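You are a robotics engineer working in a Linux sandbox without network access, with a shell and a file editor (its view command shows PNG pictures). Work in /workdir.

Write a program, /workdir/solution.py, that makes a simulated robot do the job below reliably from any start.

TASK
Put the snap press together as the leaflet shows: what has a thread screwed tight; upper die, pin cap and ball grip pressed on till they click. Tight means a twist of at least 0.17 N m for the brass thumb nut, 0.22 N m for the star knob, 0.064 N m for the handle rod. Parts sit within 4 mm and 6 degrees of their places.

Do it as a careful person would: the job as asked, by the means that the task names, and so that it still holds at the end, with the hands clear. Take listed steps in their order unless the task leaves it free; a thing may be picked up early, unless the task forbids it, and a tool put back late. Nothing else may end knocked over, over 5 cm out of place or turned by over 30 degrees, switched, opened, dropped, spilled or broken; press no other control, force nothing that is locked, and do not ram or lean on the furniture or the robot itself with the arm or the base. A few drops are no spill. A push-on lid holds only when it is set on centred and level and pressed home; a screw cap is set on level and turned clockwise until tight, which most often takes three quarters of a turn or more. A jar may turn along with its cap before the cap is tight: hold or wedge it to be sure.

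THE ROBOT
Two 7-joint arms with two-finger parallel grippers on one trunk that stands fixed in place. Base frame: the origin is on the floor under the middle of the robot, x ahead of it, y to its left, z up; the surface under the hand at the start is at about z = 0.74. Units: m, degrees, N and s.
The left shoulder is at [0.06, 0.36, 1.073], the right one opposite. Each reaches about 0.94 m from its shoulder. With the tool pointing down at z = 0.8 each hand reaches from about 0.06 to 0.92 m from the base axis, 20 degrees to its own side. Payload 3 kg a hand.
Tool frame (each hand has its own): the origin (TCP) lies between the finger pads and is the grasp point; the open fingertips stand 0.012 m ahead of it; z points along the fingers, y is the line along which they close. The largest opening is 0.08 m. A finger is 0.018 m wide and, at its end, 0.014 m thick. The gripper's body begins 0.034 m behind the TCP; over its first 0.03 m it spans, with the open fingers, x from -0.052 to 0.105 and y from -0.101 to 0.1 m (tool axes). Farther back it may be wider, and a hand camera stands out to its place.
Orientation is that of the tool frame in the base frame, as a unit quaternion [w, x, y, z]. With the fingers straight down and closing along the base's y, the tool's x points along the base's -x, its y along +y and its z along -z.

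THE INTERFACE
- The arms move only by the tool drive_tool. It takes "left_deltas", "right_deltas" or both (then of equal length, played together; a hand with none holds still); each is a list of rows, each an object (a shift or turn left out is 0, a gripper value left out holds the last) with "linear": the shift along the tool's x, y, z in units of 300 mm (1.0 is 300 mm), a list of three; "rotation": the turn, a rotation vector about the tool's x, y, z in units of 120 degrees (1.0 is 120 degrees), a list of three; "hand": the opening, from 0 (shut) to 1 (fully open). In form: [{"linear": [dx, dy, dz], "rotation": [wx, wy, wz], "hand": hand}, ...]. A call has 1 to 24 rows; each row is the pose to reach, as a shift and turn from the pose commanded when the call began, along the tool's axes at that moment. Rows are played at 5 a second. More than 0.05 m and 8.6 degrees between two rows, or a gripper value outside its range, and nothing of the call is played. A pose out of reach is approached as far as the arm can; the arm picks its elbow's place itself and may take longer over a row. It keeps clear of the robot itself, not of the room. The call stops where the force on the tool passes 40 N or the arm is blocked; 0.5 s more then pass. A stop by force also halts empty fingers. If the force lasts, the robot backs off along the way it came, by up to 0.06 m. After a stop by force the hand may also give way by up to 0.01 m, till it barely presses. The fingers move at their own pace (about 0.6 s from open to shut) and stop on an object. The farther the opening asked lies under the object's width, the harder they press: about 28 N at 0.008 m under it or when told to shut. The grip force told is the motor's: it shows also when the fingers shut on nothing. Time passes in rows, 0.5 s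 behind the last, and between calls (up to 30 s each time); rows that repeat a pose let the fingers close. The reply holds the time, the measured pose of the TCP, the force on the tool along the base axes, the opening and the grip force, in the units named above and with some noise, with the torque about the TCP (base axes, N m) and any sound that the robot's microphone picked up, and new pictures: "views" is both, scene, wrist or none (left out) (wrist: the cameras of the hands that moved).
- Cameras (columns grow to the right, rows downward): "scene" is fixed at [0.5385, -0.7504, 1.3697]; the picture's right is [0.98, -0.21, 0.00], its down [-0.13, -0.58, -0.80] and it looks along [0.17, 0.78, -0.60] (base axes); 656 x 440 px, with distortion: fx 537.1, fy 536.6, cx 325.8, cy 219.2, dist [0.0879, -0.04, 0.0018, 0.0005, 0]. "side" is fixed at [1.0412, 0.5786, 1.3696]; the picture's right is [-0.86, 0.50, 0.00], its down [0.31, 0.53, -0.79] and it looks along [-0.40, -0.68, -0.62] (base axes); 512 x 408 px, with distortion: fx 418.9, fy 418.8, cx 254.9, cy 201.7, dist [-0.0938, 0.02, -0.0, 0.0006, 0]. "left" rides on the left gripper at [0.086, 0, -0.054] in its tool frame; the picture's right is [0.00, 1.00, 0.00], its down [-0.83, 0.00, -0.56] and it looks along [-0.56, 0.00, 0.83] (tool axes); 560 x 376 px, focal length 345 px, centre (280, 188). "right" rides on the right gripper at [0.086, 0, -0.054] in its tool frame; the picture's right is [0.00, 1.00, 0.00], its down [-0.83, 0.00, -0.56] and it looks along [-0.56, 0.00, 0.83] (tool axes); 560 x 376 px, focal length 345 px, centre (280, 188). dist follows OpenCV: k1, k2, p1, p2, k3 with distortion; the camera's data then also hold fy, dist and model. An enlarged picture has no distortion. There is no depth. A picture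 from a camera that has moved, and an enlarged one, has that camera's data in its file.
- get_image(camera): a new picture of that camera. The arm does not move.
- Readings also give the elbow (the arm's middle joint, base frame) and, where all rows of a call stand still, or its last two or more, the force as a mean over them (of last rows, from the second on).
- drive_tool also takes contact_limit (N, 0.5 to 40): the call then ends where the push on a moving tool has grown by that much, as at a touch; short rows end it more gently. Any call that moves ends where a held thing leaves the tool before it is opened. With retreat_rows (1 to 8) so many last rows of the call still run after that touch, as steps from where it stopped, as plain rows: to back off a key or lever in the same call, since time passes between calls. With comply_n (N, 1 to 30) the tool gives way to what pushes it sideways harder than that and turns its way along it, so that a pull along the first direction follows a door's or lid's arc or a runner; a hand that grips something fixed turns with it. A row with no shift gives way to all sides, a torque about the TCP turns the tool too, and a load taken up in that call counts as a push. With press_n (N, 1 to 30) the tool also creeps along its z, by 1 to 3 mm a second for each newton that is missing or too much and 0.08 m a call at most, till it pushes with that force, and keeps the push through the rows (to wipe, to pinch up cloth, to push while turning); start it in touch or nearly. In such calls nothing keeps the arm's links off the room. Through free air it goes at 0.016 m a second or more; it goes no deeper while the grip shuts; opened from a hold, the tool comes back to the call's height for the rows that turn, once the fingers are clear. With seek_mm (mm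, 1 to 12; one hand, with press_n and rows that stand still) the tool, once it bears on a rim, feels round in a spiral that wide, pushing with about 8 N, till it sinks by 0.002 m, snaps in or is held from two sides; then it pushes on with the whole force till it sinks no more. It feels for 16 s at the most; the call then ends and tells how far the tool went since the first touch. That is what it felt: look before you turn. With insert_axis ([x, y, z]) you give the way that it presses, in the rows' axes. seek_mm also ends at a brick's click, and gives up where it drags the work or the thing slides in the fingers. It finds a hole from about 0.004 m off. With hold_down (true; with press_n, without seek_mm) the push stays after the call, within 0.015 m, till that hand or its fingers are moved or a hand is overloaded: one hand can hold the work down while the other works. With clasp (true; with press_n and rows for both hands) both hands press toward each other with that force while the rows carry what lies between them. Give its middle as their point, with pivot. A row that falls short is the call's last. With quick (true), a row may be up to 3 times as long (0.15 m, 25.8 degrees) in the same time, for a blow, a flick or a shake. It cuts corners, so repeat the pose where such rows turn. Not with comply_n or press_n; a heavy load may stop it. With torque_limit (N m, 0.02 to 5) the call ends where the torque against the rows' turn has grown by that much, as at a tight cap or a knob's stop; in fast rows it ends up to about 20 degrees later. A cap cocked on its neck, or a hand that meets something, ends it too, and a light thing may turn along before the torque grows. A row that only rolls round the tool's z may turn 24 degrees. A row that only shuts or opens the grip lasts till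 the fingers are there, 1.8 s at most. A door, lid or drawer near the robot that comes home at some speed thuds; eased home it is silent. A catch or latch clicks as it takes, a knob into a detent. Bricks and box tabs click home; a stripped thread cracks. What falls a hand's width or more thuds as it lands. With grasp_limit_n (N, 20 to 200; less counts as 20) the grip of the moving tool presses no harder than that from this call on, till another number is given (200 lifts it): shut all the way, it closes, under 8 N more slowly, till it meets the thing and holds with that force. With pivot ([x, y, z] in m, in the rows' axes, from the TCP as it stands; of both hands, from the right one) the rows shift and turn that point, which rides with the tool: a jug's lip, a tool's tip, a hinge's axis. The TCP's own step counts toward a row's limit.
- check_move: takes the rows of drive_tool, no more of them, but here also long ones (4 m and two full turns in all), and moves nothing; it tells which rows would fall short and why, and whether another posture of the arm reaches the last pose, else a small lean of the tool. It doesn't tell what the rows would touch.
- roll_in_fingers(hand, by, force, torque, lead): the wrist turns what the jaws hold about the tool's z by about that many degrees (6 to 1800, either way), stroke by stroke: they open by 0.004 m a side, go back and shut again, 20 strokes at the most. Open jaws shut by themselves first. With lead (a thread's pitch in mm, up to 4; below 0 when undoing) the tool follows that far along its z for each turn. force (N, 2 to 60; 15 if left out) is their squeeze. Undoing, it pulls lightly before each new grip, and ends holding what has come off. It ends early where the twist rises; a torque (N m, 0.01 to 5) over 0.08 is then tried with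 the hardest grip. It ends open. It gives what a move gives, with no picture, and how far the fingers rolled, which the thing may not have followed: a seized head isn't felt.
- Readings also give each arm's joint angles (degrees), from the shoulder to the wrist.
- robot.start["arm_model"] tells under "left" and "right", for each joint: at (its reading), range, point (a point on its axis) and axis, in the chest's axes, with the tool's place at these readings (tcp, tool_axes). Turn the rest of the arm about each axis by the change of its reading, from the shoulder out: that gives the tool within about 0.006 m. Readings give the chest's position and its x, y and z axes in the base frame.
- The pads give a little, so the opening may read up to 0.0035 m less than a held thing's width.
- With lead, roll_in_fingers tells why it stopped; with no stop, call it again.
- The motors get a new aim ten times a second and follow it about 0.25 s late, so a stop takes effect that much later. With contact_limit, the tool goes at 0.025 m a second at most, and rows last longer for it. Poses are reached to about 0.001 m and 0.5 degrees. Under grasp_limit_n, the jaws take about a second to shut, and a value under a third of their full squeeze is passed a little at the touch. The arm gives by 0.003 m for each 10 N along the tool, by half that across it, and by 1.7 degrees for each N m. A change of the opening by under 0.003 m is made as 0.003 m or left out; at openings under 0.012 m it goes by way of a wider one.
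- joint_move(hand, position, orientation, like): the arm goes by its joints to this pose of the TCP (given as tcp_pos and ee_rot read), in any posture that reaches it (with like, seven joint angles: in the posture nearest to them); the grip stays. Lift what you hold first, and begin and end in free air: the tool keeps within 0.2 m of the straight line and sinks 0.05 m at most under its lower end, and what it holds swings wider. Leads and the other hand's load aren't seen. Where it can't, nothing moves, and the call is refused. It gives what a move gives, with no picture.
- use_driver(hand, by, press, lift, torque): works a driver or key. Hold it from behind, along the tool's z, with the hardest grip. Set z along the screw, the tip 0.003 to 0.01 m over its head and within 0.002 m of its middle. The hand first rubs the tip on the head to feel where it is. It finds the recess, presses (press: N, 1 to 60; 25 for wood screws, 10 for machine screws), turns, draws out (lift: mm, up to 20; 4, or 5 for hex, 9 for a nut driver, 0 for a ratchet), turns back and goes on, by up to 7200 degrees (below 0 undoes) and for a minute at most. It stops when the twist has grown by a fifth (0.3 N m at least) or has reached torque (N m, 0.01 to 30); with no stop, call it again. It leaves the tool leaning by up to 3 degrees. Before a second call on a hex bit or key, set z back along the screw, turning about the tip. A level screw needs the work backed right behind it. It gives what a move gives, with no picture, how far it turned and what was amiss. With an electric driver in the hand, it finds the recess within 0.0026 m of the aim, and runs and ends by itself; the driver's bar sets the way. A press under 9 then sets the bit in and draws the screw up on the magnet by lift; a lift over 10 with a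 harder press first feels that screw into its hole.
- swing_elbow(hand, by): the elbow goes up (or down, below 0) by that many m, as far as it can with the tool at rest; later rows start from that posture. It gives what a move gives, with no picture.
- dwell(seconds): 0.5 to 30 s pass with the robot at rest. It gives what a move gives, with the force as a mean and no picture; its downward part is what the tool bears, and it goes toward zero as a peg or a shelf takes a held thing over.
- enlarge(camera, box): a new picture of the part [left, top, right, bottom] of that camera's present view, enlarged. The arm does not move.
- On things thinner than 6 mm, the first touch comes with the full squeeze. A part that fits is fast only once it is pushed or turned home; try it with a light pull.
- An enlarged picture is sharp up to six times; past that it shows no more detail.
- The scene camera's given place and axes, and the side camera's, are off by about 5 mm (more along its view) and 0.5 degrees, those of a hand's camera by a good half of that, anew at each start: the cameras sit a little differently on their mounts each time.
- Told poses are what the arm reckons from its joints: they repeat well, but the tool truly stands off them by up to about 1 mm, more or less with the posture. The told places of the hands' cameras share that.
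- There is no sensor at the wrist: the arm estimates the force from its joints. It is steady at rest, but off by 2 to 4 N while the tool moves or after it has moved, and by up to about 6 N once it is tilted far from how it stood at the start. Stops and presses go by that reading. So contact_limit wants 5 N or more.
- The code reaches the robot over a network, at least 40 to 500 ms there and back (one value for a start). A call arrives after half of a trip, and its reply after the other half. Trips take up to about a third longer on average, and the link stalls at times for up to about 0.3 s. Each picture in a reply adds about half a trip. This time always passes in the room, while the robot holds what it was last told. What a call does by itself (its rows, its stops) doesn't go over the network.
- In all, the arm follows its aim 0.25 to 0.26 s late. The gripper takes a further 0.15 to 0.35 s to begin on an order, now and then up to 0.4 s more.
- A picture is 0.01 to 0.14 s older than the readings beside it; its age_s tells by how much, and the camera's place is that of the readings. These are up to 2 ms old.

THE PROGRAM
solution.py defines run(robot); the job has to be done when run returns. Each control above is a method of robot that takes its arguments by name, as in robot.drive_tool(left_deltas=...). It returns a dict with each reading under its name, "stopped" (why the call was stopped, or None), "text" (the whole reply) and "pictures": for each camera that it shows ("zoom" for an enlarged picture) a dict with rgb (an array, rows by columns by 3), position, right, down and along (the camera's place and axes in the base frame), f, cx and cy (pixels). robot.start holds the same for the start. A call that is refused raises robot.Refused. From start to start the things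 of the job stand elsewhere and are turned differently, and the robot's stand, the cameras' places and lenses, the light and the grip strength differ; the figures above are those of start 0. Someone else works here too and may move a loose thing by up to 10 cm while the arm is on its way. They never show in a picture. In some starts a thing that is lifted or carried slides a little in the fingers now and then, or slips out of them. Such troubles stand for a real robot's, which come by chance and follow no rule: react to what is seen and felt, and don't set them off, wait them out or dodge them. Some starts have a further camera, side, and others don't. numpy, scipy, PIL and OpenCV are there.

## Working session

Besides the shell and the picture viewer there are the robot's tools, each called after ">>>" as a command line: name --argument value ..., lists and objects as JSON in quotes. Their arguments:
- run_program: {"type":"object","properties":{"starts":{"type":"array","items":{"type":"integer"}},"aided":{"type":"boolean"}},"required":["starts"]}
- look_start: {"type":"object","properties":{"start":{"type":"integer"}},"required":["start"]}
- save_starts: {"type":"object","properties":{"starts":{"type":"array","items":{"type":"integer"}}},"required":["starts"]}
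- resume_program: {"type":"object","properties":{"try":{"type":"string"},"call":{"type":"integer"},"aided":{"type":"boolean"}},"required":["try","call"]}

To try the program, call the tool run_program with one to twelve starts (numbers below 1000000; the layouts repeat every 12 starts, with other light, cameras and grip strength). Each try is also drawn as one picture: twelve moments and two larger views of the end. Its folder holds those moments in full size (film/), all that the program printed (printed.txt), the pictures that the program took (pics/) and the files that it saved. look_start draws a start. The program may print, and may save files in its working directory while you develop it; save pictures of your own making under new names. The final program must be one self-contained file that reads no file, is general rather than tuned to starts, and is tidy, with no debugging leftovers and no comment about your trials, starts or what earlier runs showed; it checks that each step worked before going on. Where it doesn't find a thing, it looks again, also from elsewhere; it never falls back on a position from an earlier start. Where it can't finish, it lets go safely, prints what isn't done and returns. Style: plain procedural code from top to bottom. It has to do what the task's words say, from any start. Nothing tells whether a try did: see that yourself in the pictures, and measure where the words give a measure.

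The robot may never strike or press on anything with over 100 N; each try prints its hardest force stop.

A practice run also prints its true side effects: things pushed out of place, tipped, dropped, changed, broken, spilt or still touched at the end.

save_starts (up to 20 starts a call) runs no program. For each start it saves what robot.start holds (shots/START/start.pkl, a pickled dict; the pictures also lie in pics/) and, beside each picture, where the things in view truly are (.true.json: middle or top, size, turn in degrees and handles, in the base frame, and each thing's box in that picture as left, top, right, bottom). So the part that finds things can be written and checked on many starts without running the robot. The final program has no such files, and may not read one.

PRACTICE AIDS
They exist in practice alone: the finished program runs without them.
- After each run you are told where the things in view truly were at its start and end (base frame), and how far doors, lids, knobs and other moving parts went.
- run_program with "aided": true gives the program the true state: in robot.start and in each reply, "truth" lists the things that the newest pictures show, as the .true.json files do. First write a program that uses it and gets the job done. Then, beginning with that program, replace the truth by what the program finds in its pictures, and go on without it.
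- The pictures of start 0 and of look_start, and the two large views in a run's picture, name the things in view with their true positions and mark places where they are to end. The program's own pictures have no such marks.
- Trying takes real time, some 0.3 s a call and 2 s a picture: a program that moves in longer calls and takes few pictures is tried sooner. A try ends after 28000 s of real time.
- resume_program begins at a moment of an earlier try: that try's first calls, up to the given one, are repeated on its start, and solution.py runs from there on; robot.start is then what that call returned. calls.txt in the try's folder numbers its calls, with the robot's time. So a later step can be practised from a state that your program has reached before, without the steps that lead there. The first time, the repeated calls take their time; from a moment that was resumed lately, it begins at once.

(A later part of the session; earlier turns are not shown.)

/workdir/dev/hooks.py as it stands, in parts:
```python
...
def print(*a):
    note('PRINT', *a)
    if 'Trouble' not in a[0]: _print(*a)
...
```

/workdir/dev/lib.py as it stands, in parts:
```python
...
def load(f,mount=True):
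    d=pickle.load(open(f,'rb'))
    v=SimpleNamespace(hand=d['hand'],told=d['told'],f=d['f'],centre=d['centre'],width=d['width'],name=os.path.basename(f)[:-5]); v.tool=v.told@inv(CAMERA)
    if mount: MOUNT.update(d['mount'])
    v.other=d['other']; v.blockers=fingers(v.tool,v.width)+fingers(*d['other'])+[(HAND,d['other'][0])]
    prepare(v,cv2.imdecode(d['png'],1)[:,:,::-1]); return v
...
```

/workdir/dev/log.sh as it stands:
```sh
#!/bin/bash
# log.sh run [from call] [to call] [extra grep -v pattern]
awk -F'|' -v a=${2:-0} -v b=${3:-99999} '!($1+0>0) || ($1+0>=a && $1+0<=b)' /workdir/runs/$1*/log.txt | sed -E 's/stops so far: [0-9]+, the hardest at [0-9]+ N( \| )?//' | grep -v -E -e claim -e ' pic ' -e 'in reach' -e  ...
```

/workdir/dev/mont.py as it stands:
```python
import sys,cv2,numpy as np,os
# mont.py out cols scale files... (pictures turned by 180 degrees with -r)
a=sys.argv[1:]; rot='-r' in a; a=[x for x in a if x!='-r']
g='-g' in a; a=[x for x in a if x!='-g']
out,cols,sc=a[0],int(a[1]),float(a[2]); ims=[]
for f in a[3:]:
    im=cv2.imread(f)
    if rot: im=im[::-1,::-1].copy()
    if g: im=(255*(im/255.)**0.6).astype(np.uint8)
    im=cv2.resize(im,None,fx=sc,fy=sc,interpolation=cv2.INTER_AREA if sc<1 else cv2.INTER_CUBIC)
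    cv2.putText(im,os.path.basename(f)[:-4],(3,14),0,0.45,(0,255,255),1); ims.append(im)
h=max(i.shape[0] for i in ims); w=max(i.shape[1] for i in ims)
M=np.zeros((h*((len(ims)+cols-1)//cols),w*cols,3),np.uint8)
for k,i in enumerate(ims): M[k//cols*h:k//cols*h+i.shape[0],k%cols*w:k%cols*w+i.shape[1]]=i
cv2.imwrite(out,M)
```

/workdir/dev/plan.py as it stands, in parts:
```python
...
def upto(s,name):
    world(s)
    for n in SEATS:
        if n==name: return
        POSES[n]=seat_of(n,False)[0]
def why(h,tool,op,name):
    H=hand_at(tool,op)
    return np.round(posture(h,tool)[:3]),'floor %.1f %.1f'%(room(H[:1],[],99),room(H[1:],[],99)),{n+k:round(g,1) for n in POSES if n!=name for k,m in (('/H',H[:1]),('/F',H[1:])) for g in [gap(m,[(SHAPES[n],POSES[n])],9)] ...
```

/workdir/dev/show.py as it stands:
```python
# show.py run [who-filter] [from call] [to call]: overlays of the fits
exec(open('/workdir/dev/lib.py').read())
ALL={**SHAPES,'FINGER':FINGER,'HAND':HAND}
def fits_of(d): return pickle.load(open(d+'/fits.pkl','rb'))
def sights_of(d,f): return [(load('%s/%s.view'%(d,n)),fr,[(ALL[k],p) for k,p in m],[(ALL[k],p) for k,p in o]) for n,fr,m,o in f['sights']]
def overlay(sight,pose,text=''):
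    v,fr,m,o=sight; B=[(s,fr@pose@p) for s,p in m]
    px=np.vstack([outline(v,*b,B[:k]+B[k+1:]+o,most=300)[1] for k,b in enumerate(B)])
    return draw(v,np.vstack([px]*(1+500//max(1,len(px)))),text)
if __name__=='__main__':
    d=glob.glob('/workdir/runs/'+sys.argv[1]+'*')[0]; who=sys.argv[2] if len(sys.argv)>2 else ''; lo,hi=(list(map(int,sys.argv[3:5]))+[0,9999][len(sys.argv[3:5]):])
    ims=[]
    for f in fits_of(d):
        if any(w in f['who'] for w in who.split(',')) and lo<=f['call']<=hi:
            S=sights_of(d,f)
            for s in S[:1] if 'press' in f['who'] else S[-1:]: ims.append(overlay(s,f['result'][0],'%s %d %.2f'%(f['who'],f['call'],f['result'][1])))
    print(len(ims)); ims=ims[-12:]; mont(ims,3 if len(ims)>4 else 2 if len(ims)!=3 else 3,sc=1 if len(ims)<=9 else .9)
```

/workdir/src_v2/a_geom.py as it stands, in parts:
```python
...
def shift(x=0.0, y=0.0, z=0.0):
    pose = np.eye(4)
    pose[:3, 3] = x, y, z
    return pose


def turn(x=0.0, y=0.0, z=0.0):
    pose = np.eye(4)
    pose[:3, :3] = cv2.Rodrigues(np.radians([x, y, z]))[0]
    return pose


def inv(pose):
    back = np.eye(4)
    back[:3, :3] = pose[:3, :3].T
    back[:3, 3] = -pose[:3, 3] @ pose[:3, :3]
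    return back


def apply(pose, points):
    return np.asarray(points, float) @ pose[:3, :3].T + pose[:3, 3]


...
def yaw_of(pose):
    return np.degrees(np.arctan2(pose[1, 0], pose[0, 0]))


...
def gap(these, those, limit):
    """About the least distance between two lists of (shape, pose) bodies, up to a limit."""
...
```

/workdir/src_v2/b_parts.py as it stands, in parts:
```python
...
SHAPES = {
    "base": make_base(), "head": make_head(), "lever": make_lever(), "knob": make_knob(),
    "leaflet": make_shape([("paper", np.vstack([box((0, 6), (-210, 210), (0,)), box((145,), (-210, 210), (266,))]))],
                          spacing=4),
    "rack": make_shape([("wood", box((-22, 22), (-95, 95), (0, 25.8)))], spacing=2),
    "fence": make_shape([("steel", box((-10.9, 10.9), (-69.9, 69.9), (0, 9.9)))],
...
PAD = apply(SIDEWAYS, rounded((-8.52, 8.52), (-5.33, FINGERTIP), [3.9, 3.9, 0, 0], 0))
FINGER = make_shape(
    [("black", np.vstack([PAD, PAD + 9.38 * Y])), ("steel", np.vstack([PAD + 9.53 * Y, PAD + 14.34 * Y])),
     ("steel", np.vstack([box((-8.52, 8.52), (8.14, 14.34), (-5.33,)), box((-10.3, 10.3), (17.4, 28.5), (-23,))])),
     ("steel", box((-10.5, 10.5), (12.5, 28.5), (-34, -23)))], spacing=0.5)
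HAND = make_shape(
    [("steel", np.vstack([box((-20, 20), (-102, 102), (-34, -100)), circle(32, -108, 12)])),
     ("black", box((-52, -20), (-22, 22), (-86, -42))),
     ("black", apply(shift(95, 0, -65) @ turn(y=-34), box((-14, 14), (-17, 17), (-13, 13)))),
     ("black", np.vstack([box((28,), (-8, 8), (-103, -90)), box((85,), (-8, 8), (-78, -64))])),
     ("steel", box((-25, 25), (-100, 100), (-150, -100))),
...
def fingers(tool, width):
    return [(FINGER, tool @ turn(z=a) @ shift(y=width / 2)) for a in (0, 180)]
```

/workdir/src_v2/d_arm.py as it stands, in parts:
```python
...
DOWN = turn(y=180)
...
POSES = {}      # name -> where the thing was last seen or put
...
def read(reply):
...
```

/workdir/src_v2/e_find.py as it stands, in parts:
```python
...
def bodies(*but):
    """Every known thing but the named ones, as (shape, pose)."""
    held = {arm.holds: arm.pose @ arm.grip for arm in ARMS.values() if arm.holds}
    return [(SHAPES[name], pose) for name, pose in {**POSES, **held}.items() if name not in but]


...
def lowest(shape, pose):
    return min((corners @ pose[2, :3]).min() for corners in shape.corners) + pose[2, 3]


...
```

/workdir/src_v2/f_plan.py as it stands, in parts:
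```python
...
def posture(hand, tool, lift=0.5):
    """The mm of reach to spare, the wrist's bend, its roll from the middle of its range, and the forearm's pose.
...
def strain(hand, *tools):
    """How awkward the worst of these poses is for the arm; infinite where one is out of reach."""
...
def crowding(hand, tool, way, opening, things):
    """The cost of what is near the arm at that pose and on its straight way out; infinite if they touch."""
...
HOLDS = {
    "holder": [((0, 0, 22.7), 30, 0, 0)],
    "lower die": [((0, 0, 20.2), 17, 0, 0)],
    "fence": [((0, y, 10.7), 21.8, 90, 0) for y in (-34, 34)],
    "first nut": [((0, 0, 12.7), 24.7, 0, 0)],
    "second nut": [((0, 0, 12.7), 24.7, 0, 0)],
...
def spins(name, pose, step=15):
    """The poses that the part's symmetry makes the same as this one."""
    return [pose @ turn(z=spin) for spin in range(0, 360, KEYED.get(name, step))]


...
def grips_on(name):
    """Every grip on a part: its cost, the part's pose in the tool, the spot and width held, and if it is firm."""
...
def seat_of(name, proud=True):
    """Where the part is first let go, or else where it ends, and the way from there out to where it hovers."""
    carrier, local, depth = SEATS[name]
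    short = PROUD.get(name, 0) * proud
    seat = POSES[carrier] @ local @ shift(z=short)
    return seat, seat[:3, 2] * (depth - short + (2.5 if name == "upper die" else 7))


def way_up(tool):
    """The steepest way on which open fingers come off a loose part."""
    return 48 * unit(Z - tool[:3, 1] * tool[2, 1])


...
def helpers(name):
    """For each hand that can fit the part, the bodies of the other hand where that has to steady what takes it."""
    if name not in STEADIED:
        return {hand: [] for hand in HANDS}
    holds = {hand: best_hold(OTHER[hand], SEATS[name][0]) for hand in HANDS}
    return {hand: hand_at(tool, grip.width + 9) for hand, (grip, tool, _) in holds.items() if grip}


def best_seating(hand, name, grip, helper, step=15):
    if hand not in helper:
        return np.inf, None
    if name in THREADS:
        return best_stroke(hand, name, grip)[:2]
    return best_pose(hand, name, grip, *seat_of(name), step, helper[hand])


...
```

View /workdir/pics/m1.png

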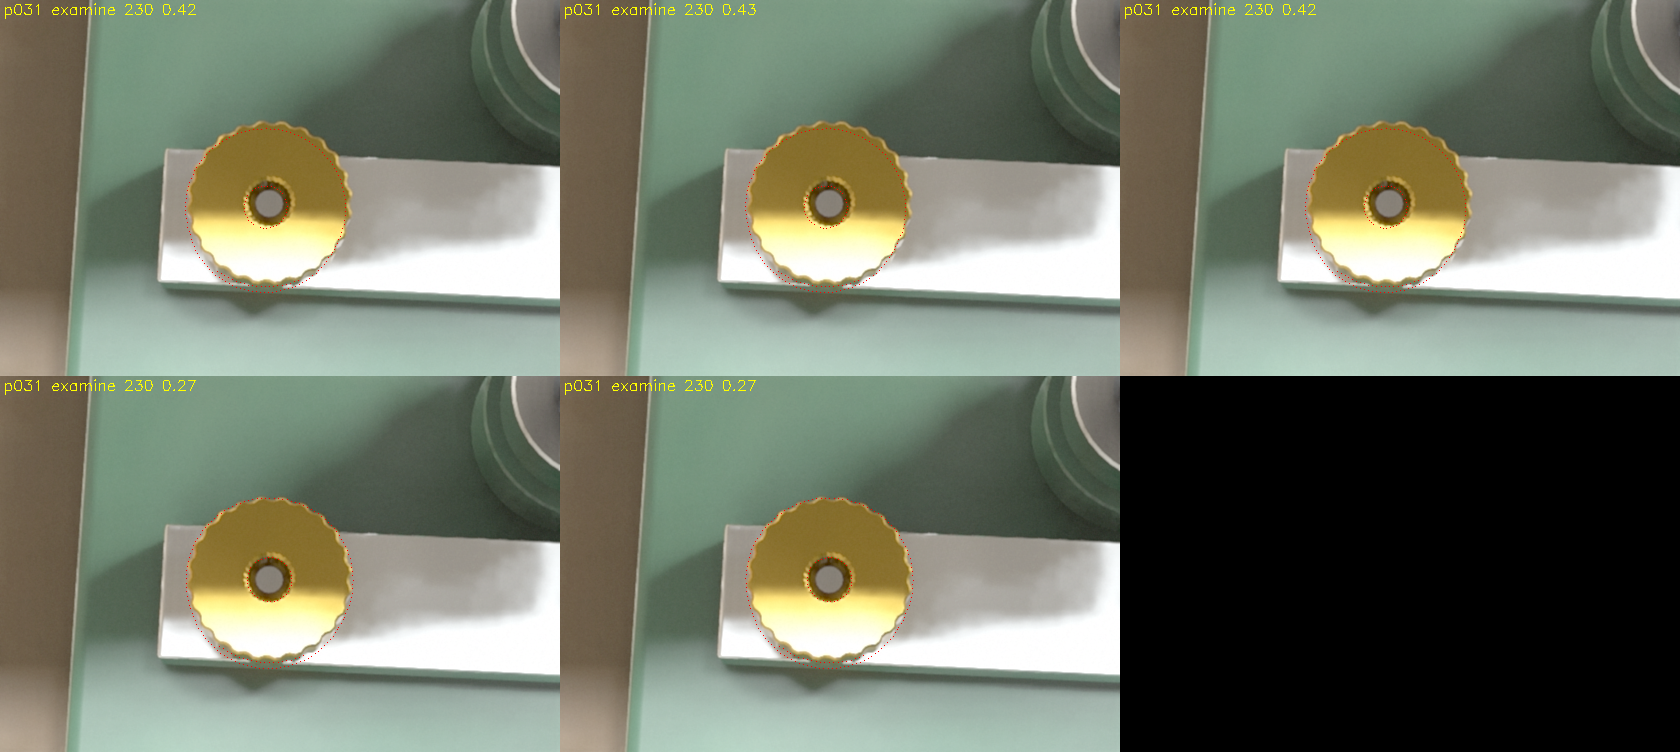

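```bash
cd /workdir; dev/log.sh 033_start121 500 680 'close_in|PRESS [0-9]\.|PRESS 1[0-9]' | head -90
```

```text
520|1085 grip 0.69 [-0.62  0.36 -0.98 -0.13 -1.52  0.07]
521|1085 meeting 0.52 [-2.01 -3.73  0.4   0.48  0.34 -0.39]
521|1085 both 0.69 [ 0.06 -0.1  -0.01 -0.07 -0.33  0.06]
524|1091 gripped 11.60 13 [-2.8  1.5 -2. ]
526|1095 seating upper die [ 0.97 -0.07 -0.24] [ 0.24 -0.02  0.97]
549|1133 press base 0.60 [0.61 1.16 0.97] [-0.05 -0.49  0.07]
549|1133 press head 0.69 [-0.31 -0.04 -0.11] [ 0.   -0.   -0.04]
549|1133 press ram 0.00 [0. 0. 0.] [0. 0. 0.]
549|1133 grip 0.70 [ 0.19  0.29  0.25 -0.   -0.15  0.07]
551|1138 hold ram 0 [-0. -0. -1.] [ 0.9   0.43 -0.  ]
557|1148 press base 0.62 [ 3.45 -0.73 -0.97] [-0.23 -0.71  0.01]
557|1148 press head 0.54 [-0.44 -0.29 -0.42] [-0.   -0.    0.05]
560|1154 gripped 24.10 25 [-0.8  0.1 -0.6]
562|1154 press base 0.58 [-3.21  0.65  0.54] [-0.17 -0.28  0.23]
562|1154 press head 0.51 [-0.2   0.14 -0.12] [-0.   -0.   -0.63]
562|1154 press ram 0.00 [0. 0. 0.] [0. 0. 0.]
565|1159 slide [ 0.1   0.33 -7.33] [-3.2  5.7 -3.3]
566|1160 slide [ 0.1   0.13 -2.83] [-3.   5.2 -1.9]
567|1162 slide [ 0.2  -0.17 -0.83] [-2.   5.2 -2.2]
581|1176 PRESS 21.00 [-0.4  -0.47  5.07] [ -3.3   2.1 -24.2] [-4.1  2.4 19.2] ()
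582|1177 PRESS 22.50 [-0.3  -0.57  5.07] [ -4.8   2.4 -26. ] [-4.2  2.1 19.4] ()
583|1178 PRESS 24.00 [-0.3  -0.77  5.17] [ -4.3   2.8 -28.1] [-2.8  1.6 21.1] ()
584|1179 PRESS 25.50 [-0.6  -0.97  5.27] [ -5.3   3.4 -29.8] [-3.5  0.9 22.5] ()
585|1180 PRESS 27.00 [-0.7  -1.07  5.47] [ -4.2   3.  -28.9] [-3.2  1.8 22.4] ()
586|1181 PRESS 28.50 [-0.9  -1.37  5.57] [ -4.1   3.1 -31.1] [-4.   2.2 23.9] ()
587|1182 eased [0.   0.33 3.87] [-6.6  3.4 -2.5]
587|1182 TROUBLE the upper die does not click
590|1188 PLAN upper die 59.99 ((right None 12.60 True))
590|1188 seating upper die [ 0.48  0.84 -0.24] [0.12 0.21 0.97]
614|1232 press base 0.66 [-0.18 -0.29 -0.31] [ 0.02  0.32 -0.21]
614|1232 press head 0.70 [ 0.26 -0.06 -0.02] [-0.   0.   0.3]
614|1232 press ram 0.00 [0. 0. 0.] [0. 0. 0.]
614|1232 grip 0.62 [-0.4  -0.27 -0.8   0.01 -3.06 -0.07]
615|1232 check right hand would fall short: row 2, 3, 4 (row 2: joint 2, 7 at its end (1 is at the shoulder); short by 0.02 m and 3.0 degrees; another posture of the arm reaches the last pose)
615|1232 TROUBLE the right arm cannot follow its way
617|1237 PLAN upper die 434.13 ((right None 12.60 False) (left 40 7 False) (right -7 13 True))
617|1237 meet at [640. 200. 820.] [ 0.13  0.87 -0.48] [ 0.13 -0.87 -0.48]
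629|1265 grip 0.85 [ 0.19 -0.22  0.03  0.01 -2.94 -0.03]
630|1265 meeting 0.47 [ 0.53  2.7   0.26  0.04 -0.32  0.06]
630|1265 both 0.66 [-1.04  0.05  0.57 -0.   -0.78  0.02]
633|1271 gripped 5.30 7 [-0.5  1.6  0.3]
635|1274 meet at [600.   0. 860.] [ 0.42 -0.88 -0.23] [ 0.42  0.88 -0.23]
656|1303 grip 0.76 [-0.58 -0.15 -0.85  0.02  0.22 -0.  ]
657|1303 meeting 0.47 [ 2.87  1.27 -0.24 -0.21  0.59 -0.44]
657|1303 both 0.65 [-0.41  0.06  0.39  0.04 -0.32  0.03]
660|1309 gripped 11.60 13 [-1.1  3.3 -2.3]
662|1313 seating upper die [ 0.99  0.01 -0.12] [0.12 0.   0.99]
```

```bash
cd /workdir; dev/log.sh 033_start126 690 850 'close_in|PRESS' | head -70
```

```text
692|1234 press base 0.72 [-0.08  0.15 -0.49] [0.01 0.28 0.16]
692|1234 press head 0.66 [-0.06  0.03  0.02] [-0.    0.    0.05]
692|1234 SEATED lever (0.76 0.76 0.76 0.38 0.36 0.24 0.25 0.22 0.21) [ 0.25 -0.2   0.37 -0.03 -0.46 -0.3 ]
692|1234 STATE lever
692|1234 PLAN pin 289.61 ([ 796.83 -202.86] (right 50 8 False) (left -40 16 True))
705|1259 take pin 0.42 [ 797.8  -204.13  743.88    0.     -0.      3.68] [ 0.97 -1.27 -0.12  0.   -0.   -0.  ]
708|1264 gripped 7.20 8 [-0.6  0.6  6.5]
709|1266 TROUBLE the pin cannot be passed on as it is held
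712|1270 PLAN pin 228.91 ((right None 8.20 False) (left -50 16 True))
712|1270 meet at [ 640. -100.  820.] [-0.    0.71 -0.71] [-0.   -0.71 -0.71]
737|1302 grip 0.48 [-0.47  0.32 -1.24 -0.04 -1.09 -0.01]
738|1302 meeting 0.47 [-0.73 -0.63  0.72 -0.06 -0.53  0.11]
738|1302 both 0.47 [ 0.2  -0.13 -0.33 -0.17  0.39  0.13]
741|1306 gripped 14.90 16 [-2.2  4.1  0.4]
743|1310 seating pin [ 0.41 -0.56 -0.72] [-0.03 -0.8   0.6 ]
753|1324   > drive_tool {} stopped in row 8 (left hand): the held thing left the tool
753|1324 TROUBLE the pin slipped out of the fingers
773|1351 examine pin ((0.59 115 [-0.15  0.99  0.09]) (0.59 113 [-0.15  0.98  0.09]) (0.59 112 [-0.15  0.99  0.09]) (0.58 111 [-0.15  0.98  0.09]) (0.60 120 [-0.15  0.98  0.09])) [615.49 -80.78 741.14]
773|1351 PLAN pin 166.63 ([615.49 -80.78] (right 0 8 False) (left 0 16 True))
783|1371 take pin 0.80 [614.74 -81.82 743.53 -71.25  61.54  78.03] [-0.74 -1.03 -0.27  0.08  0.05 -0.08]
786|1376 gripped 6.70 8 [0.1 0.4 1.8]
787|1377 meet at [640.   0. 820.] [ 0.    0.71 -0.71] [ 0.   -0.71 -0.71]
803|1397 grip 0.61 [ 0.47 -0.07  0.08  0.01  0.88  0.05]
804|1397 meeting 0.51 [-1.78  0.43  0.36 -0.13 -0.96  0.19]
804|1397 both 0.75 [ 0.08 -0.02 -0.07 -0.    0.08  0.06]
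807|1402 gripped 14.90 16 [1.  3.5 0.7]
809|1405 seating pin [ 0.24 -0.97 -0.  ] [-0.96 -0.23 -0.17]
820|1422 press base 0.63 [ 0.56 -1.49  0.85] [ 0.19  0.07 -0.26]
820|1422 press head 0.58 [-0.12  0.2  -0.09] [ 0.  -0.   0.3]
820|1422 grip 0.77 [-0.53 -0.76  1.87 -0.29 -0.65  0.  ]
823|1427 slide [-10.19  42.65  -0.51] [ 0.4  2.7 -0.2]
824|1430 slide [-0.29  2.45 -0.21] [-0.1  2.5 -1. ]
825|1432   > drive_tool {'contact_limit': 7} stopped in row 6 (left hand): touch
825|1432 slide [ 0.31  0.45 -0.41] [ 0.1  2.8 -0.7]
829|1435 press base 0.62 [-0.16 -0.19 -0.11] [0.16 0.1  0.21]
829|1435 press head 0.56 [-0.08  0.16 -0.01] [ 0.   -0.    0.14]
829|1435 SEATED pin (0.73 0.72 0.70 0.25 0.23 0.17 0.18 0.14 0.23 0.22 0.22 0.22 0.28) [-0.36  0.24  1.02 -0.36  0.42  0.  ]
829|1435 STATE pin
829|1435 PLAN cap 31.30 ([ 651.48 -166.4 ] (right -14 16 True))
842|1453 take cap 0.74 [ 651.78 -166.74  740.35    0.      0.      0.  ] [ 0.3  -0.34  0.35  0.    0.    0.  ]
845|1457 gripped 14.90 16 [-2.   0.8  1. ]
846|1459 seating cap [-0.02  1.    0.08] [-0.94  0.01 -0.33]
```

```bash
cd /workdir; dev/log.sh 033_start121 562 590 | cut -c1-150; dev/log.sh 033_start121 680 740 close_in| cut -c1-150 | head -40;  python3 dev/show.py 033_start121 look_at_press 549 615
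```

```text
562|1154 press base 0.58 [-3.21  0.65  0.54] [-0.17 -0.28  0.23]
562|1154 press head 0.51 [-0.2   0.14 -0.12] [-0.   -0.   -0.63]
562|1154 press ram 0.00 [0. 0. 0.] [0. 0. 0.]
563|1156 close_in 12.50 [-0.2  -0.57 -0.33] [-0.17 -0.11  0.09] [-2.4  4.9 -1.4]
564|1158 close_in 12 [-0.3   0.53  0.07] [-0.1  -0.11 -0.  ] [-2.4  3.6 -2.1]
565|1159 slide [ 0.1   0.33 -7.33] [-3.2  5.7 -3.3]
566|1160 slide [ 0.1   0.13 -2.83] [-3.   5.2 -1.9]
567|1162 slide [ 0.2  -0.17 -0.83] [-2.   5.2 -2.2]
568|1163 PRESS 1.50 [ 0.2  -0.27 -0.03] [-3.   4.6 -1.3] [-1.3  0.1  1.7] ()
569|1164 PRESS 3.00 [ 0.2  -0.37  0.47] [-3.8  5.7 -4.1] [-1.8  0.4  3.3] ()
570|1165 PRESS 4.50 [ 0.2  -0.37  0.47] [-3.7  5.5 -5. ] [-1.6  0.3  3.5] ()
571|1166 PRESS 6.00 [ 0.1  -0.17  0.97] [-4.3  5.6 -7. ] [-2.5  0.8  5.2] ()
572|1167 PRESS 7.50 [ 0.2  -0.27  1.17] [ -4.4   5.8 -11. ] [-3.   1.1  6.9] ()
573|1168 PRESS 9.00 [-0.1  -0.57  2.07] [ -3.    4.1 -13.1] [-2.7  1.4  7.8] ()
574|1169 PRESS 10.50 [-0.2  -0.47  2.07] [ -3.2   6.  -12.6] [-1.6  0.9  8.8] ()
575|1170 PRESS 12.00 [-0.1  -0.67  2.97] [ -3.9   4.7 -14.8] [-1.7  0.8  9.9] ()
576|1171 PRESS 13.50 [ 0.   -0.77  3.27] [ -4.1   3.7 -14.9] [-2.   1.2 11.1] ()
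577|1172 PRESS 15.00 [ 0.   -0.57  3.47] [ -3.2   3.9 -16.9] [-1.8  1.  11.4] ()
578|1173 PRESS 16.50 [ 0.1  -0.47  4.17] [ -3.    3.1 -19.5] [-2.5  1.7 14.1] ()
579|1174 PRESS 18.00 [ 0.1  -0.37  4.17] [ -3.3   3.3 -19.8] [-3.3  2.3 15.8] ()
580|1175 PRESS 19.50 [-0.2  -0.67  4.97] [ -2.3   2.3 -23.9] [-2.8  1.8 17. ] ()
581|1176 PRESS 21.00 [-0.4  -0.47  5.07] [ -3.3   2.1 -24.2] [-4.1  2.4 19.2] ()
582|1177 PRESS 22.50 [-0.3  -0.57  5.07] [ -4.8   2.4 -26. ] [-4.2  2.1 19.4] ()
583|1178 PRESS 24.00 [-0.3  -0.77  5.17] [ -4.3   2.8 -28.1] [-2.8  1.6 21.1] ()
584|1179 PRESS 25.50 [-0.6  -0.97  5.27] [ -5.3   3.4 -29.8] [-3.5  0.9 22.5] ()
585|1180 PRESS 27.00 [-0.7  -1.07  5.47] [ -4.2   3.  -28.9] [-3.2  1.8 22.4] ()
586|1181 PRESS 28.50 [-0.9  -1.37  5.57] [ -4.1   3.1 -31.1] [-4.   2.2 23.9] ()
587|1182 eased [0.   0.33 3.87] [-6.6  3.4 -2.5]
587|1182 TROUBLE the upper die does not click
590|1188 PLAN upper die 59.99 ((right None 12.60 True))
590|1188 seating upper die [ 0.48  0.84 -0.24] [0.12 0.21 0.97]
691|1357 press base 0.59 [0.21 0.4  1.19] [-0.18  0.   -0.02]
691|1357 press head 0.68 [0.02 0.06 0.11] [ 0.  0. -0.]
691|1357 press ram 0.00 [0. 0. 0.] [0. 0. 0.]
691|1357 grip 0.71 [ 0.2   0.25  0.34 -0.02  0.9   0.  ]
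693|1362 hold ram 0 [-0. -0. -1.] [ 0.9   0.43 -0.  ]
699|1371 press base 0.62 [ 3.36 -0.61 -0.92] [-0.21 -0.8   0.5 ]
699|1371 press head 0.56 [-0.27 -0.28 -0.24] [-0.   -0.    0.21]
702|1378 gripped 24.10 25 [ 0.6  0.3 -0.4]
704|1378 press base 0.57 [-2.99  0.51  0.9 ] [-0.23  0.19 -0.41]
704|1378 press head 0.56 [0.11 0.17 0.07] [ 0.   -0.   -0.14]
704|1378 press ram 0.00 [0. 0. 0.] [0. 0. 0.]
707|1383 slide [ 0.28 -0.07 -7.24] [-2.3  6.5 -2.8]
708|1384 slide [ 0.18 -0.07 -2.44] [-2.8  5.8 -2.1]
709|1385 slide [ 0.18  0.03 -1.64] [-2.3  5.1 -2.8]
710|1386 PRESS 1.50 [-0.02  0.03 -0.64] [-2.4  4.2 -3.3] [0.1 0.6 1.4] ()
711|1387 PRESS 3.00 [-0.02 -0.07 -0.34] [-1.9  5.6 -2.3] [0.3 0.4 2. ] ()
712|1389 PRESS 4.50 [-0.02 -0.17  0.36] [-2.   5.9 -3.2] [-0.5  0.9  4.3] ()
713|1390 PRESS 6.00 [ 0.08 -0.27  0.66] [-2.   5.6 -4. ] [-1.1  1.2  5.5] ()
714|1391 PRESS 7.50 [ 0.18 -0.47  0.76] [-1.7  5.7 -5.6] [0.2 0.3 7.2] ()
715|1392 PRESS 9.00 [ 0.18 -0.57  1.56] [-2.7  5.5 -8.6] [-2.6  2.3 10.2] ()
716|1393 PRESS 10.50 [ 0.28 -0.37  2.06] [-1.7  2.7 -9.6] [-1.1  2.1 11.1] ()
717|1394   > drive_tool {} heard: snap
717|1394 PRESS 12.00 [ 0.38 -0.47  2.76] [ -1.3   2.5 -10. ] [-1.8  2.6 13.6] ()
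718|1396 eased [ 0.08 -0.07  0.96] [-4.6  2.9 -1.1]
729|1413 press base 0.60 [-0.34 -0.05  0.47] [0.02 0.07 0.05]
729|1413 press head 0.71 [ 0.09 -0.01  0.03] [-0.    0.    0.15]
729|1413 press ram 0.00 [0. 0. 0.] [0. 0. 0.]
729|1413 SEATED upper die (0.82 0.81 0.24 0.24) [ 0.34  0.07 -0.5   0.    0.06 -0.  ]
729|1413 STATE upper die
729|1413 PLAN lever 6.66 ([624.66 217.56] (left 0 16 True))
11
```

```bash
cd /workdir; grep -h "PLAN upper" runs/033*/log.txt | cut -c1-200; grep -h -B1 -A1 "heard: snap" runs/033*/log.txt | grep PRESS | cut -c1-100 | awk 'NR%2==0'; grep -h "seating upper" runs/033*/log.txt; python3 dev/show.py 033_start121 hand_over 515 525
```

```text
466|985 PLAN upper die 413.42 ([ 841.79 -250.33] (right -7 13 False) (left -30 7 False) (right -14 13 True))
590|1188 PLAN upper die 59.99 ((right None 12.60 True))
617|1237 PLAN upper die 434.13 ((right None 12.60 False) (left 40 7 False) (right -7 13 True))
520|1111 PLAN upper die 412.91 ([ 833.83 -179.12] (right -7 13 False) (left -21 7 False) (right -7 13 True))
547|1018 PLAN upper die 414.69 ([ 793.94 -157.95] (right 0 13 False) (left -21 7 False) (right -7 13 True))
757|1359 PLAN upper die 407.04 ([ 800.81 -225.52] (right 0 13 False) (left -21 7 False) (right -7 13 True))
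717|1394 PRESS 12.00 [ 0.38 -0.47  2.76] [ -1.3   2.5 -10. ] [-1.8  2.6 13.6] ()
844|1613 PRESS 12.00 [-0.19 -0.85 -0.27] [ -1.7 -12.1  -1.3] [-5.3 10.5  1.8] ()
942|1830 PRESS 18.00 [-0.41  0.87  0.7 ] [-3.2 -1.9 16. ] [ 1.2  1.3 -1.5] ()
638|1302 PRESS 13.50 [-0.56 -0.55  2.69] [ -1.3  -1.5 -15.3] [-2.3  1.2 15. ] ()
754|1502 PRESS 10.50 [0.47 0.38 0.3 ] [-2.2 -7.8  0.7] [-3.7  5.3 -0.1] ()
848|1718 PRESS 16.50 [-0.23  0.34  0.98] [-0.7 -1.8 17.7] [ 0.2 -1.  -0.6] ()
654|1174 PRESS 12.00 [ 0.29 -0.83  2.24] [ -0.8   2.3 -12.2] [-2.5  1.7 13.2] ()
883|1503 PRESS 13.50 [ 0.14 -0.2  -0.13] [-6.8 -6.2  7.2] [-6.5 12.2  1.9] ()
1002|1732 PRESS 19.50 [-0.01 -0.32  0.55] [-5.7 -0.9 20.9] [-0.8  2.2 -1.4] ()
867|1509 PRESS 15.00 [-0.58 -0.28  2.81] [  0.1  -1.2 -13.6] [-0.3 -0.2 14.3] ()
1028|1741 PRESS 12.00 [0.72 0.37 0.29] [ -2.4 -10.4   0.7] [ 1.8 10.3  2.8] ()
1124|1938 PRESS 16.50 [-0.36  0.76  0.81] [-2.2 -0.8 18.9] [ 3.8 -0.1 -1.1] ()
526|1095 seating upper die [ 0.97 -0.07 -0.24] [ 0.24 -0.02  0.97]
590|1188 seating upper die [ 0.48  0.84 -0.24] [0.12 0.21 0.97]
662|1313 seating upper die [ 0.99  0.01 -0.12] [0.12 0.   0.99]
582|1219 seating upper die [ 0.97 -0.19 -0.12] [ 0.12 -0.02  0.99]
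602|1107 seating upper die [ 0.99 -0.02 -0.12] [ 0.12 -0.    0.99]
812|1442 seating upper die [ 0.98 -0.16 -0.12] [ 0.12 -0.02  0.99]
2
```

View /workdir/pics/m1.png

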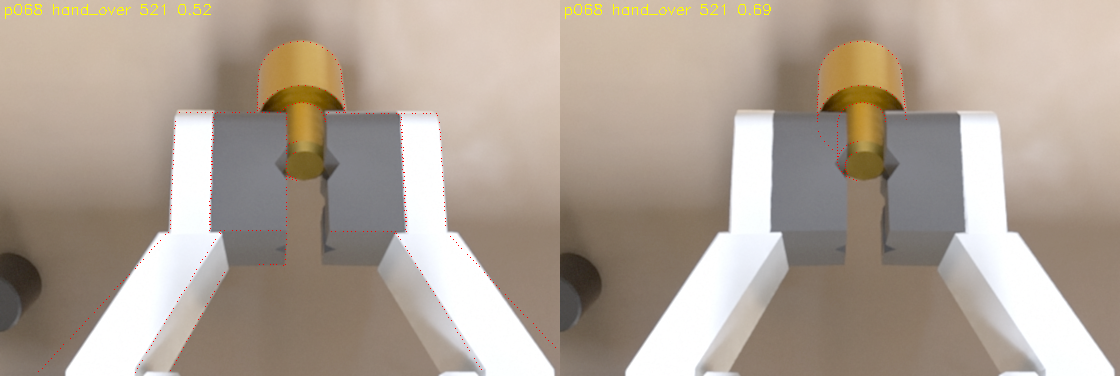

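```bash
cd /workdir; cat > /tmp/t.py <<'E'
import sys; sys.argv=['x']
__name__='x'
exec(open('/workdir/dev/plan.py').read())
upto(1,'upper die')
seat,way=seat_of('upper die')
for z in (20,21,21.5,22):
  HOLDS['upper die']=[((-3,0,z),13,0,-90)]; grips_on.cache_clear()
  for g in grips_on('upper die'):
    if g.firm and g.lean in (0,-7,-14):
        T=[s@inv(g.pose) for s in spins('upper die',seat)]; t=max(T,key=lambda t:t[0,2])
        f=fingers(t,11.6); f2=fingers(shift(*way)@t,11.6)
        print(z,g.lean,'ram %.1f head %.1f lower %.1f'%(gap(f,[(SHAPES['ram'],POSES['ram'])],9),gap(f,[(SHAPES['head'],POSES['head'])],9),gap(f2,[(SHAPES['lower die'],POSES['lower die'])],9)), best_seating('right','upper die',g,helpers('upper die'))[0])
upto(9,'collar')
for n in POSES: print(n,POSES[n][:3,3].round(),round(yaw_of(POSES[n])),end='; ')
E
python3 /tmp/t.py; python3 dev/mont.py pics/m1.png 2 1 shots/9/pics/*scene.png shots/9/pics/*left.png
```

```text
20 0 ram 1.5 head 9.0 lower 3.9 97.46935315403371
20 -7 ram 1.3 head 9.0 lower 3.4 58.79188665463085
20 -14 ram 1.2 head 8.1 lower 2.9 46.15914995567962
21 0 ram 2.5 head 9.0 lower 2.9 104.10789421543763
21 -7 ram 2.3 head 9.0 lower 2.4 65.42941623439745
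21 -14 ram 2.1 head 8.5 lower 1.9 51.71256874936668
21.5 0 ram 3.0 head 9.0 lower 2.4 107.42717989344345
21.5 -7 ram 2.8 head 9.0 lower 1.9 68.74818952152324
21.5 -14 ram 2.6 head 9.0 lower 1.4 inf
22 0 ram 3.5 head 9.0 lower 1.9 110.7464756309538
22 -7 ram 3.3 head 9.0 lower 1.4 inf
22 -14 ram 3.1 head 9.0 lower 0.9 inf
base [806. 129. 740.] 1; holder [761. 128. 760.] 1; lower die [761. 128. 773.] 1; fence [793. 129. 760.] 1; spacer [856. 130. 805.] 1; head [809. 129. 840.] 1; collar [932. 232. 740.] -21; spring [842. 302. 740.] -30; ram [661. 323. 820.] 148; lever [634. 249. 740.] 27; pin [ 857. -192.  744.] -2; first nut [792. 181. 770.] 1; second nut [794.  77. 770.] 1; knob [694. 443. 740.] 17; upper die [ 859. -147.  756.] -2; cap [ 766. -197.  740.] -20; rack [ 858. -172.  740.] -2; rod [ 856. -242.  744.] -2; 
```

View /workdir/pics/m1.png

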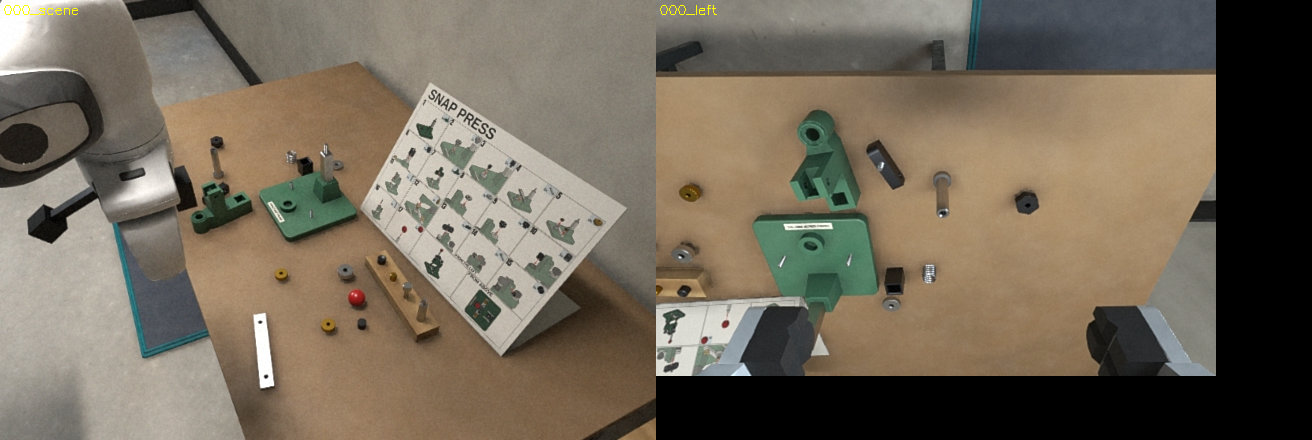

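```bash
cd /workdir; cat > /tmp/t.py <<'E'
import sys; sys.argv=['x']
__name__='x'
exec(open('/workdir/dev/plan.py').read())
for stage in 'holder','head','collar':
  upto(9,stage)
  others=bodies('collar')
  for off in (0,10,-10,19,-19):
    best=[]
    for g in grips_on('collar'):
        for s in spins('collar',POSES['collar'],5):
            t=s@inv(g.pose)@shift(y=off)
            c=strain('left',t,shift(*way_up(t))@t)
            if c<np.inf:
                c2=crowding('left',t,way_up(t),g.width+9+2*abs(off),others)
                if c2<np.inf: best.append((round(c+c2),round(c),g.lean,g.firm,round(yaw_of(t)),np.round(posture('left',t)[:3]).tolist()))
    print(stage,off,len(best),sorted(best)[:2])
E
python3 /tmp/t.py
```

```text
holder 0 0 []
holder 10 0 []
holder -10 0 []
holder 19 0 []
holder -19 0 []
head 0 0 []
head 10 0 []
head -10 0 []
head 19 0 []
head -19 3 [(79, 51, 30, False, -6, [0.0, 38.0, -133.0]), (107, 61, 40, False, -11, [5.0, 23.0, -144.0])]
collar 0 0 []
collar 10 0 []
collar -10 0 []
collar 19 0 []
collar -19 0 []
```

```bash
cd /workdir; cat > /tmp/t.py <<'E'
import sys; sys.argv=['x']
__name__='x'
exec(open('/workdir/dev/plan.py').read())
upto(9,'collar')
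print(pickle.load(open('/workdir/shots/9/start.pkl','rb'))['arm_model']['left']['range'])
for g in grips_on('collar'):
    if g.lean in (-30,-40,30,40,50):
        for s in spins('collar',POSES['collar'],10):
            t=s@inv(g.pose)
            if posture('left',t)[0]>-6: print(g.lean,g.firm,round(yaw_of(t)),why('left',t,g.width+9,'collar'))
E
python3 /tmp/t.py | sed 's/np.float64//g'
```

```text
[[-164.0, 164.0], [-99.0, 99.0], [-164.0, 164.0], [6.0, 174.0], [-164.0, 164.0], [-33.0, 179.0], [-209.0, 119.0]]
30 True -11 (array([  -5.,   40., -139.]), 'floor 25.5 1.9', {'base/H': 0.0, 'spacer/H': 0.0, 'head/H': 0.0})
30 True -1 (array([  -6.,   40., -124.]), 'floor 25.5 1.9', {'base/H': 0.0, 'spacer/H': 0.0, 'head/H': 0.0})
30 False -21 (array([  -2.,   41., -155.]), 'floor 25.5 1.9', {'base/H': 0.0, 'base/F': (6.8), 'spacer/H': (1.9), 'head/H': (0.6)})
30 False -11 (array([  -1.,   38., -139.]), 'floor 25.5 1.9', {'base/H': 0.0, 'spacer/H': 0.0, 'head/H': 0.0})
30 False -1 (array([  -1.,   39., -123.]), 'floor 25.5 1.9', {'base/H': 0.0, 'spacer/H': 0.0, 'head/H': 0.0})
30 False 9 (array([  -4.,   42., -108.]), 'floor 25.5 1.9', {'base/H': 0.0, 'spacer/H': 0.0, 'head/H': 0.0})
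-30 True 169 (array([-5., 40., 41.]), 'floor 5.6 1.9', {'base/H': 0.0, 'spacer/H': 0.0, 'head/H': 0.0})
-30 True 179 (array([-6., 40., 56.]), 'floor 5.6 1.9', {'base/H': 0.0, 'spacer/H': 0.0, 'head/H': 0.0})
40 False -41 (array([ -5.,  40., 168.]), 'floor 13.7 1.9', {'base/H': (6.5), 'base/F': (3.1)})
40 False -31 (array([   1.,   32., -180.]), 'floor 13.7 1.9', {'base/H': (0.3), 'base/F': (3.3), 'spacer/H': (7.0)})
40 False -21 (array([   4.,   26., -163.]), 'floor 13.7 1.9', {'base/H': 0.0, 'base/F': (5.1), 'spacer/H': (1.9), 'head/H': (4.6)})
40 False -11 (array([   6.,   23., -141.]), 'floor 13.7 1.9', {'base/H': 0.0, 'spacer/H': 0.0, 'head/H': 0.0})
40 False -1 (array([   5.,   24., -118.]), 'floor 13.7 1.9', {'base/H': 0.0, 'spacer/H': 0.0, 'head/H': 0.0})
40 False 9 (array([  3.,  28., -99.]), 'floor 13.7 1.9', {'base/H': 0.0, 'spacer/H': 0.0, 'head/H': 0.0})
40 False 19 (array([ -1.,  36., -84.]), 'floor 13.7 1.9', {'base/H': 0.0, 'spacer/H': 0.0, 'head/H': 0.0})
40 False -41 (array([ -1.,  39., 167.]), 'floor 13.7 1.9', {'base/H': (6.8), 'base/F': (4.0)})
40 False -31 (array([  5.,  30., 179.]), 'floor 13.7 1.9', {'base/H': (2.9), 'base/F': (2.0), 'spacer/H': (8.6)})
40 False -21 (array([   9.,   25., -164.]), 'floor 13.7 1.9', {'base/H': 0.0, 'base/F': (3.6), 'spacer/H': (1.8), 'head/H': (6.1)})
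40 False -11 (array([  11.,   22., -141.]), 'floor 13.7 1.9', {'base/H': 0.0, 'base/F': (7.2), 'spacer/H': 0.0, 'head/H': 0.0})
40 False -1 (array([  10.,   23., -118.]), 'floor 13.7 1.9', {'base/H': 0.0, 'spacer/H': 0.0, 'head/H': 0.0})
40 False 9 (array([  8.,  27., -98.]), 'floor 13.7 1.9', {'base/H': 0.0, 'spacer/H': 0.0, 'head/H': 0.0})
40 False 19 (array([  3.,  34., -83.]), 'floor 13.7 1.9', {'base/H': 0.0, 'spacer/H': 0.0, 'head/H': 0.0, 'spring/H': (8.4)})
40 False 29 (array([ -5.,  44., -72.]), 'floor 13.7 1.9', {'base/H': 0.0, 'spacer/H': 0.0, 'head/H': 0.0, 'spring/H': (4.5)})
-40 True 159 (array([ 4., 26., 17.]), 'floor -13.4 1.9', {'base/H': 0.0, 'base/F': (5.1), 'spacer/H': (1.9), 'head/H': (4.6), 'spring/H': (4.6)})
-40 True 169 (array([ 6., 23., 39.]), 'floor -13.4 1.9', {'base/H': 0.0, 'spacer/H': 0.0, 'head/H': 0.0})
-40 True 179 (array([ 5., 24., 62.]), 'floor -13.4 1.9', {'base/H': 0.0, 'spacer/H': 0.0, 'head/H': 0.0})
-40 True -171 (array([ 3., 28., 81.]), 'floor -13.4 1.9', {'base/H': 0.0, 'fence/H': (6.5), 'spacer/H': 0.0, 'head/H': 0.0})
-40 True -161 (array([-1., 36., 96.]), 'floor -13.4 1.9', {'base/H': 0.0, 'fence/H': (6.3), 'spacer/H': 0.0, 'head/H': 0.0})
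-40 True 139 (array([ -5.,  40., -12.]), 'floor -13.4 1.9', {'base/H': (6.5), 'base/F': (3.1), 'spring/H': 0.0})
-40 True 149 (array([ 1., 32.,  0.]), 'floor -13.4 1.9', {'base/H': (0.3), 'base/F': (3.3), 'spacer/H': (7.0), 'spring/H': 0.0})
50 False -41 (array([  1.,  33., 152.]), 'floor 1.7 1.9', {'base/H': (1.3), 'base/F': (0.8), 'spring/H': (6.2)})
50 False -31 (array([  6.,  23., 162.]), 'floor 1.7 1.9', {'base/H': (1.3), 'base/F': (0.1), 'spring/H': (6.0), 'first nut/H': (8.9)})
50 False -21 (array([  8.,  14., 179.]), 'floor 1.7 1.9', {'base/H': 0.0, 'base/F': (2.3), 'spacer/H': (3.0), 'spring/H': (4.8)})
50 False -11 (array([   8.,    9., -147.]), 'floor 1.7 1.9', {'base/H': 0.0, 'base/F': (5.5), 'spacer/H': 0.0, 'head/H': 0.0})
50 False -1 (array([   8.,   11., -104.]), 'floor 1.7 1.9', {'base/H': 0.0, 'spacer/H': 0.0, 'head/H': 0.0})
50 False 9 (array([  7.,  18., -80.]), 'floor 1.7 1.9', {'base/H': 0.0, 'spacer/H': 0.0, 'head/H': 0.0})
50 False 19 (array([  4.,  27., -66.]), 'floor 1.7 1.9', {'base/H': 0.0, 'spacer/H': 0.0, 'head/H': 0.0, 'spring/H': (4.2)})
50 False 29 (array([ -2.,  39., -60.]), 'floor 1.7 1.9', {'base/H': 0.0, 'spacer/H': 0.0, 'head/H': 0.0, 'spring/H': 0.0})
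50 False -51 (array([ -5.,  44., 145.]), 'floor 1.7 1.9', {'base/H': (1.1), 'base/F': (7.9), 'spring/H': (1.5)})
50 False -41 (array([  5.,  32., 150.]), 'floor 1.7 1.9', {'base/H': (1.1), 'base/F': (1.8), 'spring/H': (3.0)})
50 False -31 (array([ 10.,  22., 160.]), 'floor 1.7 1.9', {'base/H': (1.3), 'base/F': 0.0, 'spring/H': (2.7), 'first nut/H': (7.6)})
50 False -21 (array([ 12.,  13., 176.]), 'floor 1.7 1.9', {'base/H': 0.0, 'base/F': (0.3), 'spacer/H': (4.1), 'spring/H': (3.0)})
50 False -11 (array([  13.,    8., -149.]), 'floor 1.7 1.9', {'base/H': 0.0, 'base/F': (3.1), 'spacer/H': 0.0, 'head/H': (0.1)})
50 False -1 (array([  13.,   10., -101.]), 'floor 1.7 1.9', {'base/H': 0.0, 'base/F': (7.8), 'spacer/H': 0.0, 'head/H': 0.0})
50 False 9 (array([ 12.,  17., -77.]), 'floor 1.7 1.9', {'base/H': 0.0, 'spacer/H': 0.0, 'head/H': 0.0})
50 False 19 (array([  8.,  27., -65.]), 'floor 1.7 1.9', {'base/H': 0.0, 'spacer/H': 0.0, 'head/H': 0.0, 'spring/H': (1.2)})
50 False 29 (array([  1.,  37., -57.]), 'floor 1.7 1.9', {'base/H': 0.0, 'spacer/H': 0.0, 'head/H': 0.0, 'spring/H': 0.0})
```

```bash
cd /workdir; cat > /tmp/t.py <<'E'
import sys; sys.argv=['x']
__name__='x'
exec(open('/workdir/dev/plan.py').read())
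upto(9,'collar')
others=bodies('collar')
for back in (0,9):
  top=POSES['collar'][:3,3]+(-back,0,7.85); best=[]
  for pitch,heading,roll in itertools.product(range(10,51,5),range(-45,46,15),range(0,360,15)):
    tool=turn(z=heading)@turn(y=-pitch)@DOWN@turn(z=roll)
    tips=np.vstack([apply(p,FINGER.points) for _,p in fingers(tool,0)])
    tool=shift(*(top-tips[tips[:,2]<tips[:,2].min()+0.3].mean(0)))@tool
    c=strain('left',tool,shift(z=30)@tool)
    if c<np.inf:
        c2=crowding('left',tool,30*Z,0,others)
        if c2<np.inf: best.append((round(c+c2),round(c),pitch,heading,roll,round(np.degrees(np.arcsin(tool[2,1]))),np.round(posture('left',tool)[:3]).tolist()))
  print(back,len(best)); [print(b) for b in sorted(best)[:8]]
E
time python3 /tmp/t.py | sed 's/np.float64//g'
```

```text
0 1
(79, 56, 50, -45, 180, 0, [1.0, 37.0, 149.0])
9 1
(50, 41, 50, -45, 180, 0, [9.0, 36.0, 146.0])
real	0m2.027s
user	0m2.397s
sys	0m0.132s
```

```bash
cd /workdir; cat > /tmp/t.py <<'E'
import sys; sys.argv=['x']
__name__='x'
exec(open('/workdir/dev/plan.py').read())
rng=np.random.default_rng(0)
for stage in 'head','collar':
  upto(9,stage)
  others=bodies('collar')
  for mode in 'drag','pinch':
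    best=[]
    for k in range(15000):
        pitch,heading,roll=rng.uniform((15,-60,0),(60,60,360))
        if mode=='pinch': roll=rng.uniform(-14,14)+180*rng.integers(2)
        tool=turn(z=heading)@turn(y=-pitch)@DOWN@turn(z=roll)
        op=0 if mode=='drag' else 42
        tips=np.vstack([apply(p,FINGER.corners[k]) for _,p in fingers(tool,op) for k in (0,1)])
        if mode=='drag': tool=shift(*(POSES['collar'][:3,3]+(-5,0,7.85)-tips[tips[:,2]<tips[:,2].min()+0.3].mean(0)))@tool
        else:
            c=apply(tool,PAD); c=c[c[:,2].argmin()]
            tool=shift(*(POSES['collar'][:2,3]-c[:2]),741.5-tips[:,2].min()))@tool if False else shift(*(POSES['collar'][:2,3]-c[:2]),741.5-tips[:,2].min())@tool
        if lowest(HAND,tool)<743: continue
        c=strain('left',tool,shift(z=30)@tool)
        if c<np.inf:
            c2=crowding('left',tool,30*Z,op,others)
            if c2<np.inf: best.append((round(c+c2),round(c),round(pitch),round(heading),round(roll),round(np.degrees(np.arcsin(tool[2,1]))),np.round(posture('left',tool)[:3]).tolist()))
    print(stage,mode,len(best)); [print(b) for b in sorted(best)[:4]]
E
sed -i 's/tool=shift(\*(POSES\[.collar.\]\[:2,3\]-c\[:2\]),741.5-tips\[:,2\].min()))@tool if False else /tool=/' /tmp/t.py; time python3 /tmp/t.py | sed 's/np.float64//g'
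```

```text
head drag 20
(42, 36, 51, -47, 174, 5, [12.0, 36.0, 148.0])
(42, 42, 35, -19, 139, 22, [2.0, 32.0, -113.0])
(43, 43, 33, -15, 142, 20, [0.0, 35.0, -108.0])
(44, 41, 37, -18, 140, 23, [5.0, 29.0, -113.0])
head pinch 0
collar drag 5
(55, 42, 48, -46, 179, 1, [9.0, 36.0, 150.0])
(57, 36, 51, -43, 175, 4, [14.0, 32.0, 150.0])
(61, 44, 53, -53, 177, 2, [5.0, 43.0, 140.0])
(61, 51, 46, -51, 178, 1, [4.0, 42.0, 149.0])
collar pinch 0
real	0m15.986s
user	0m16.393s
sys	0m0.147s
```

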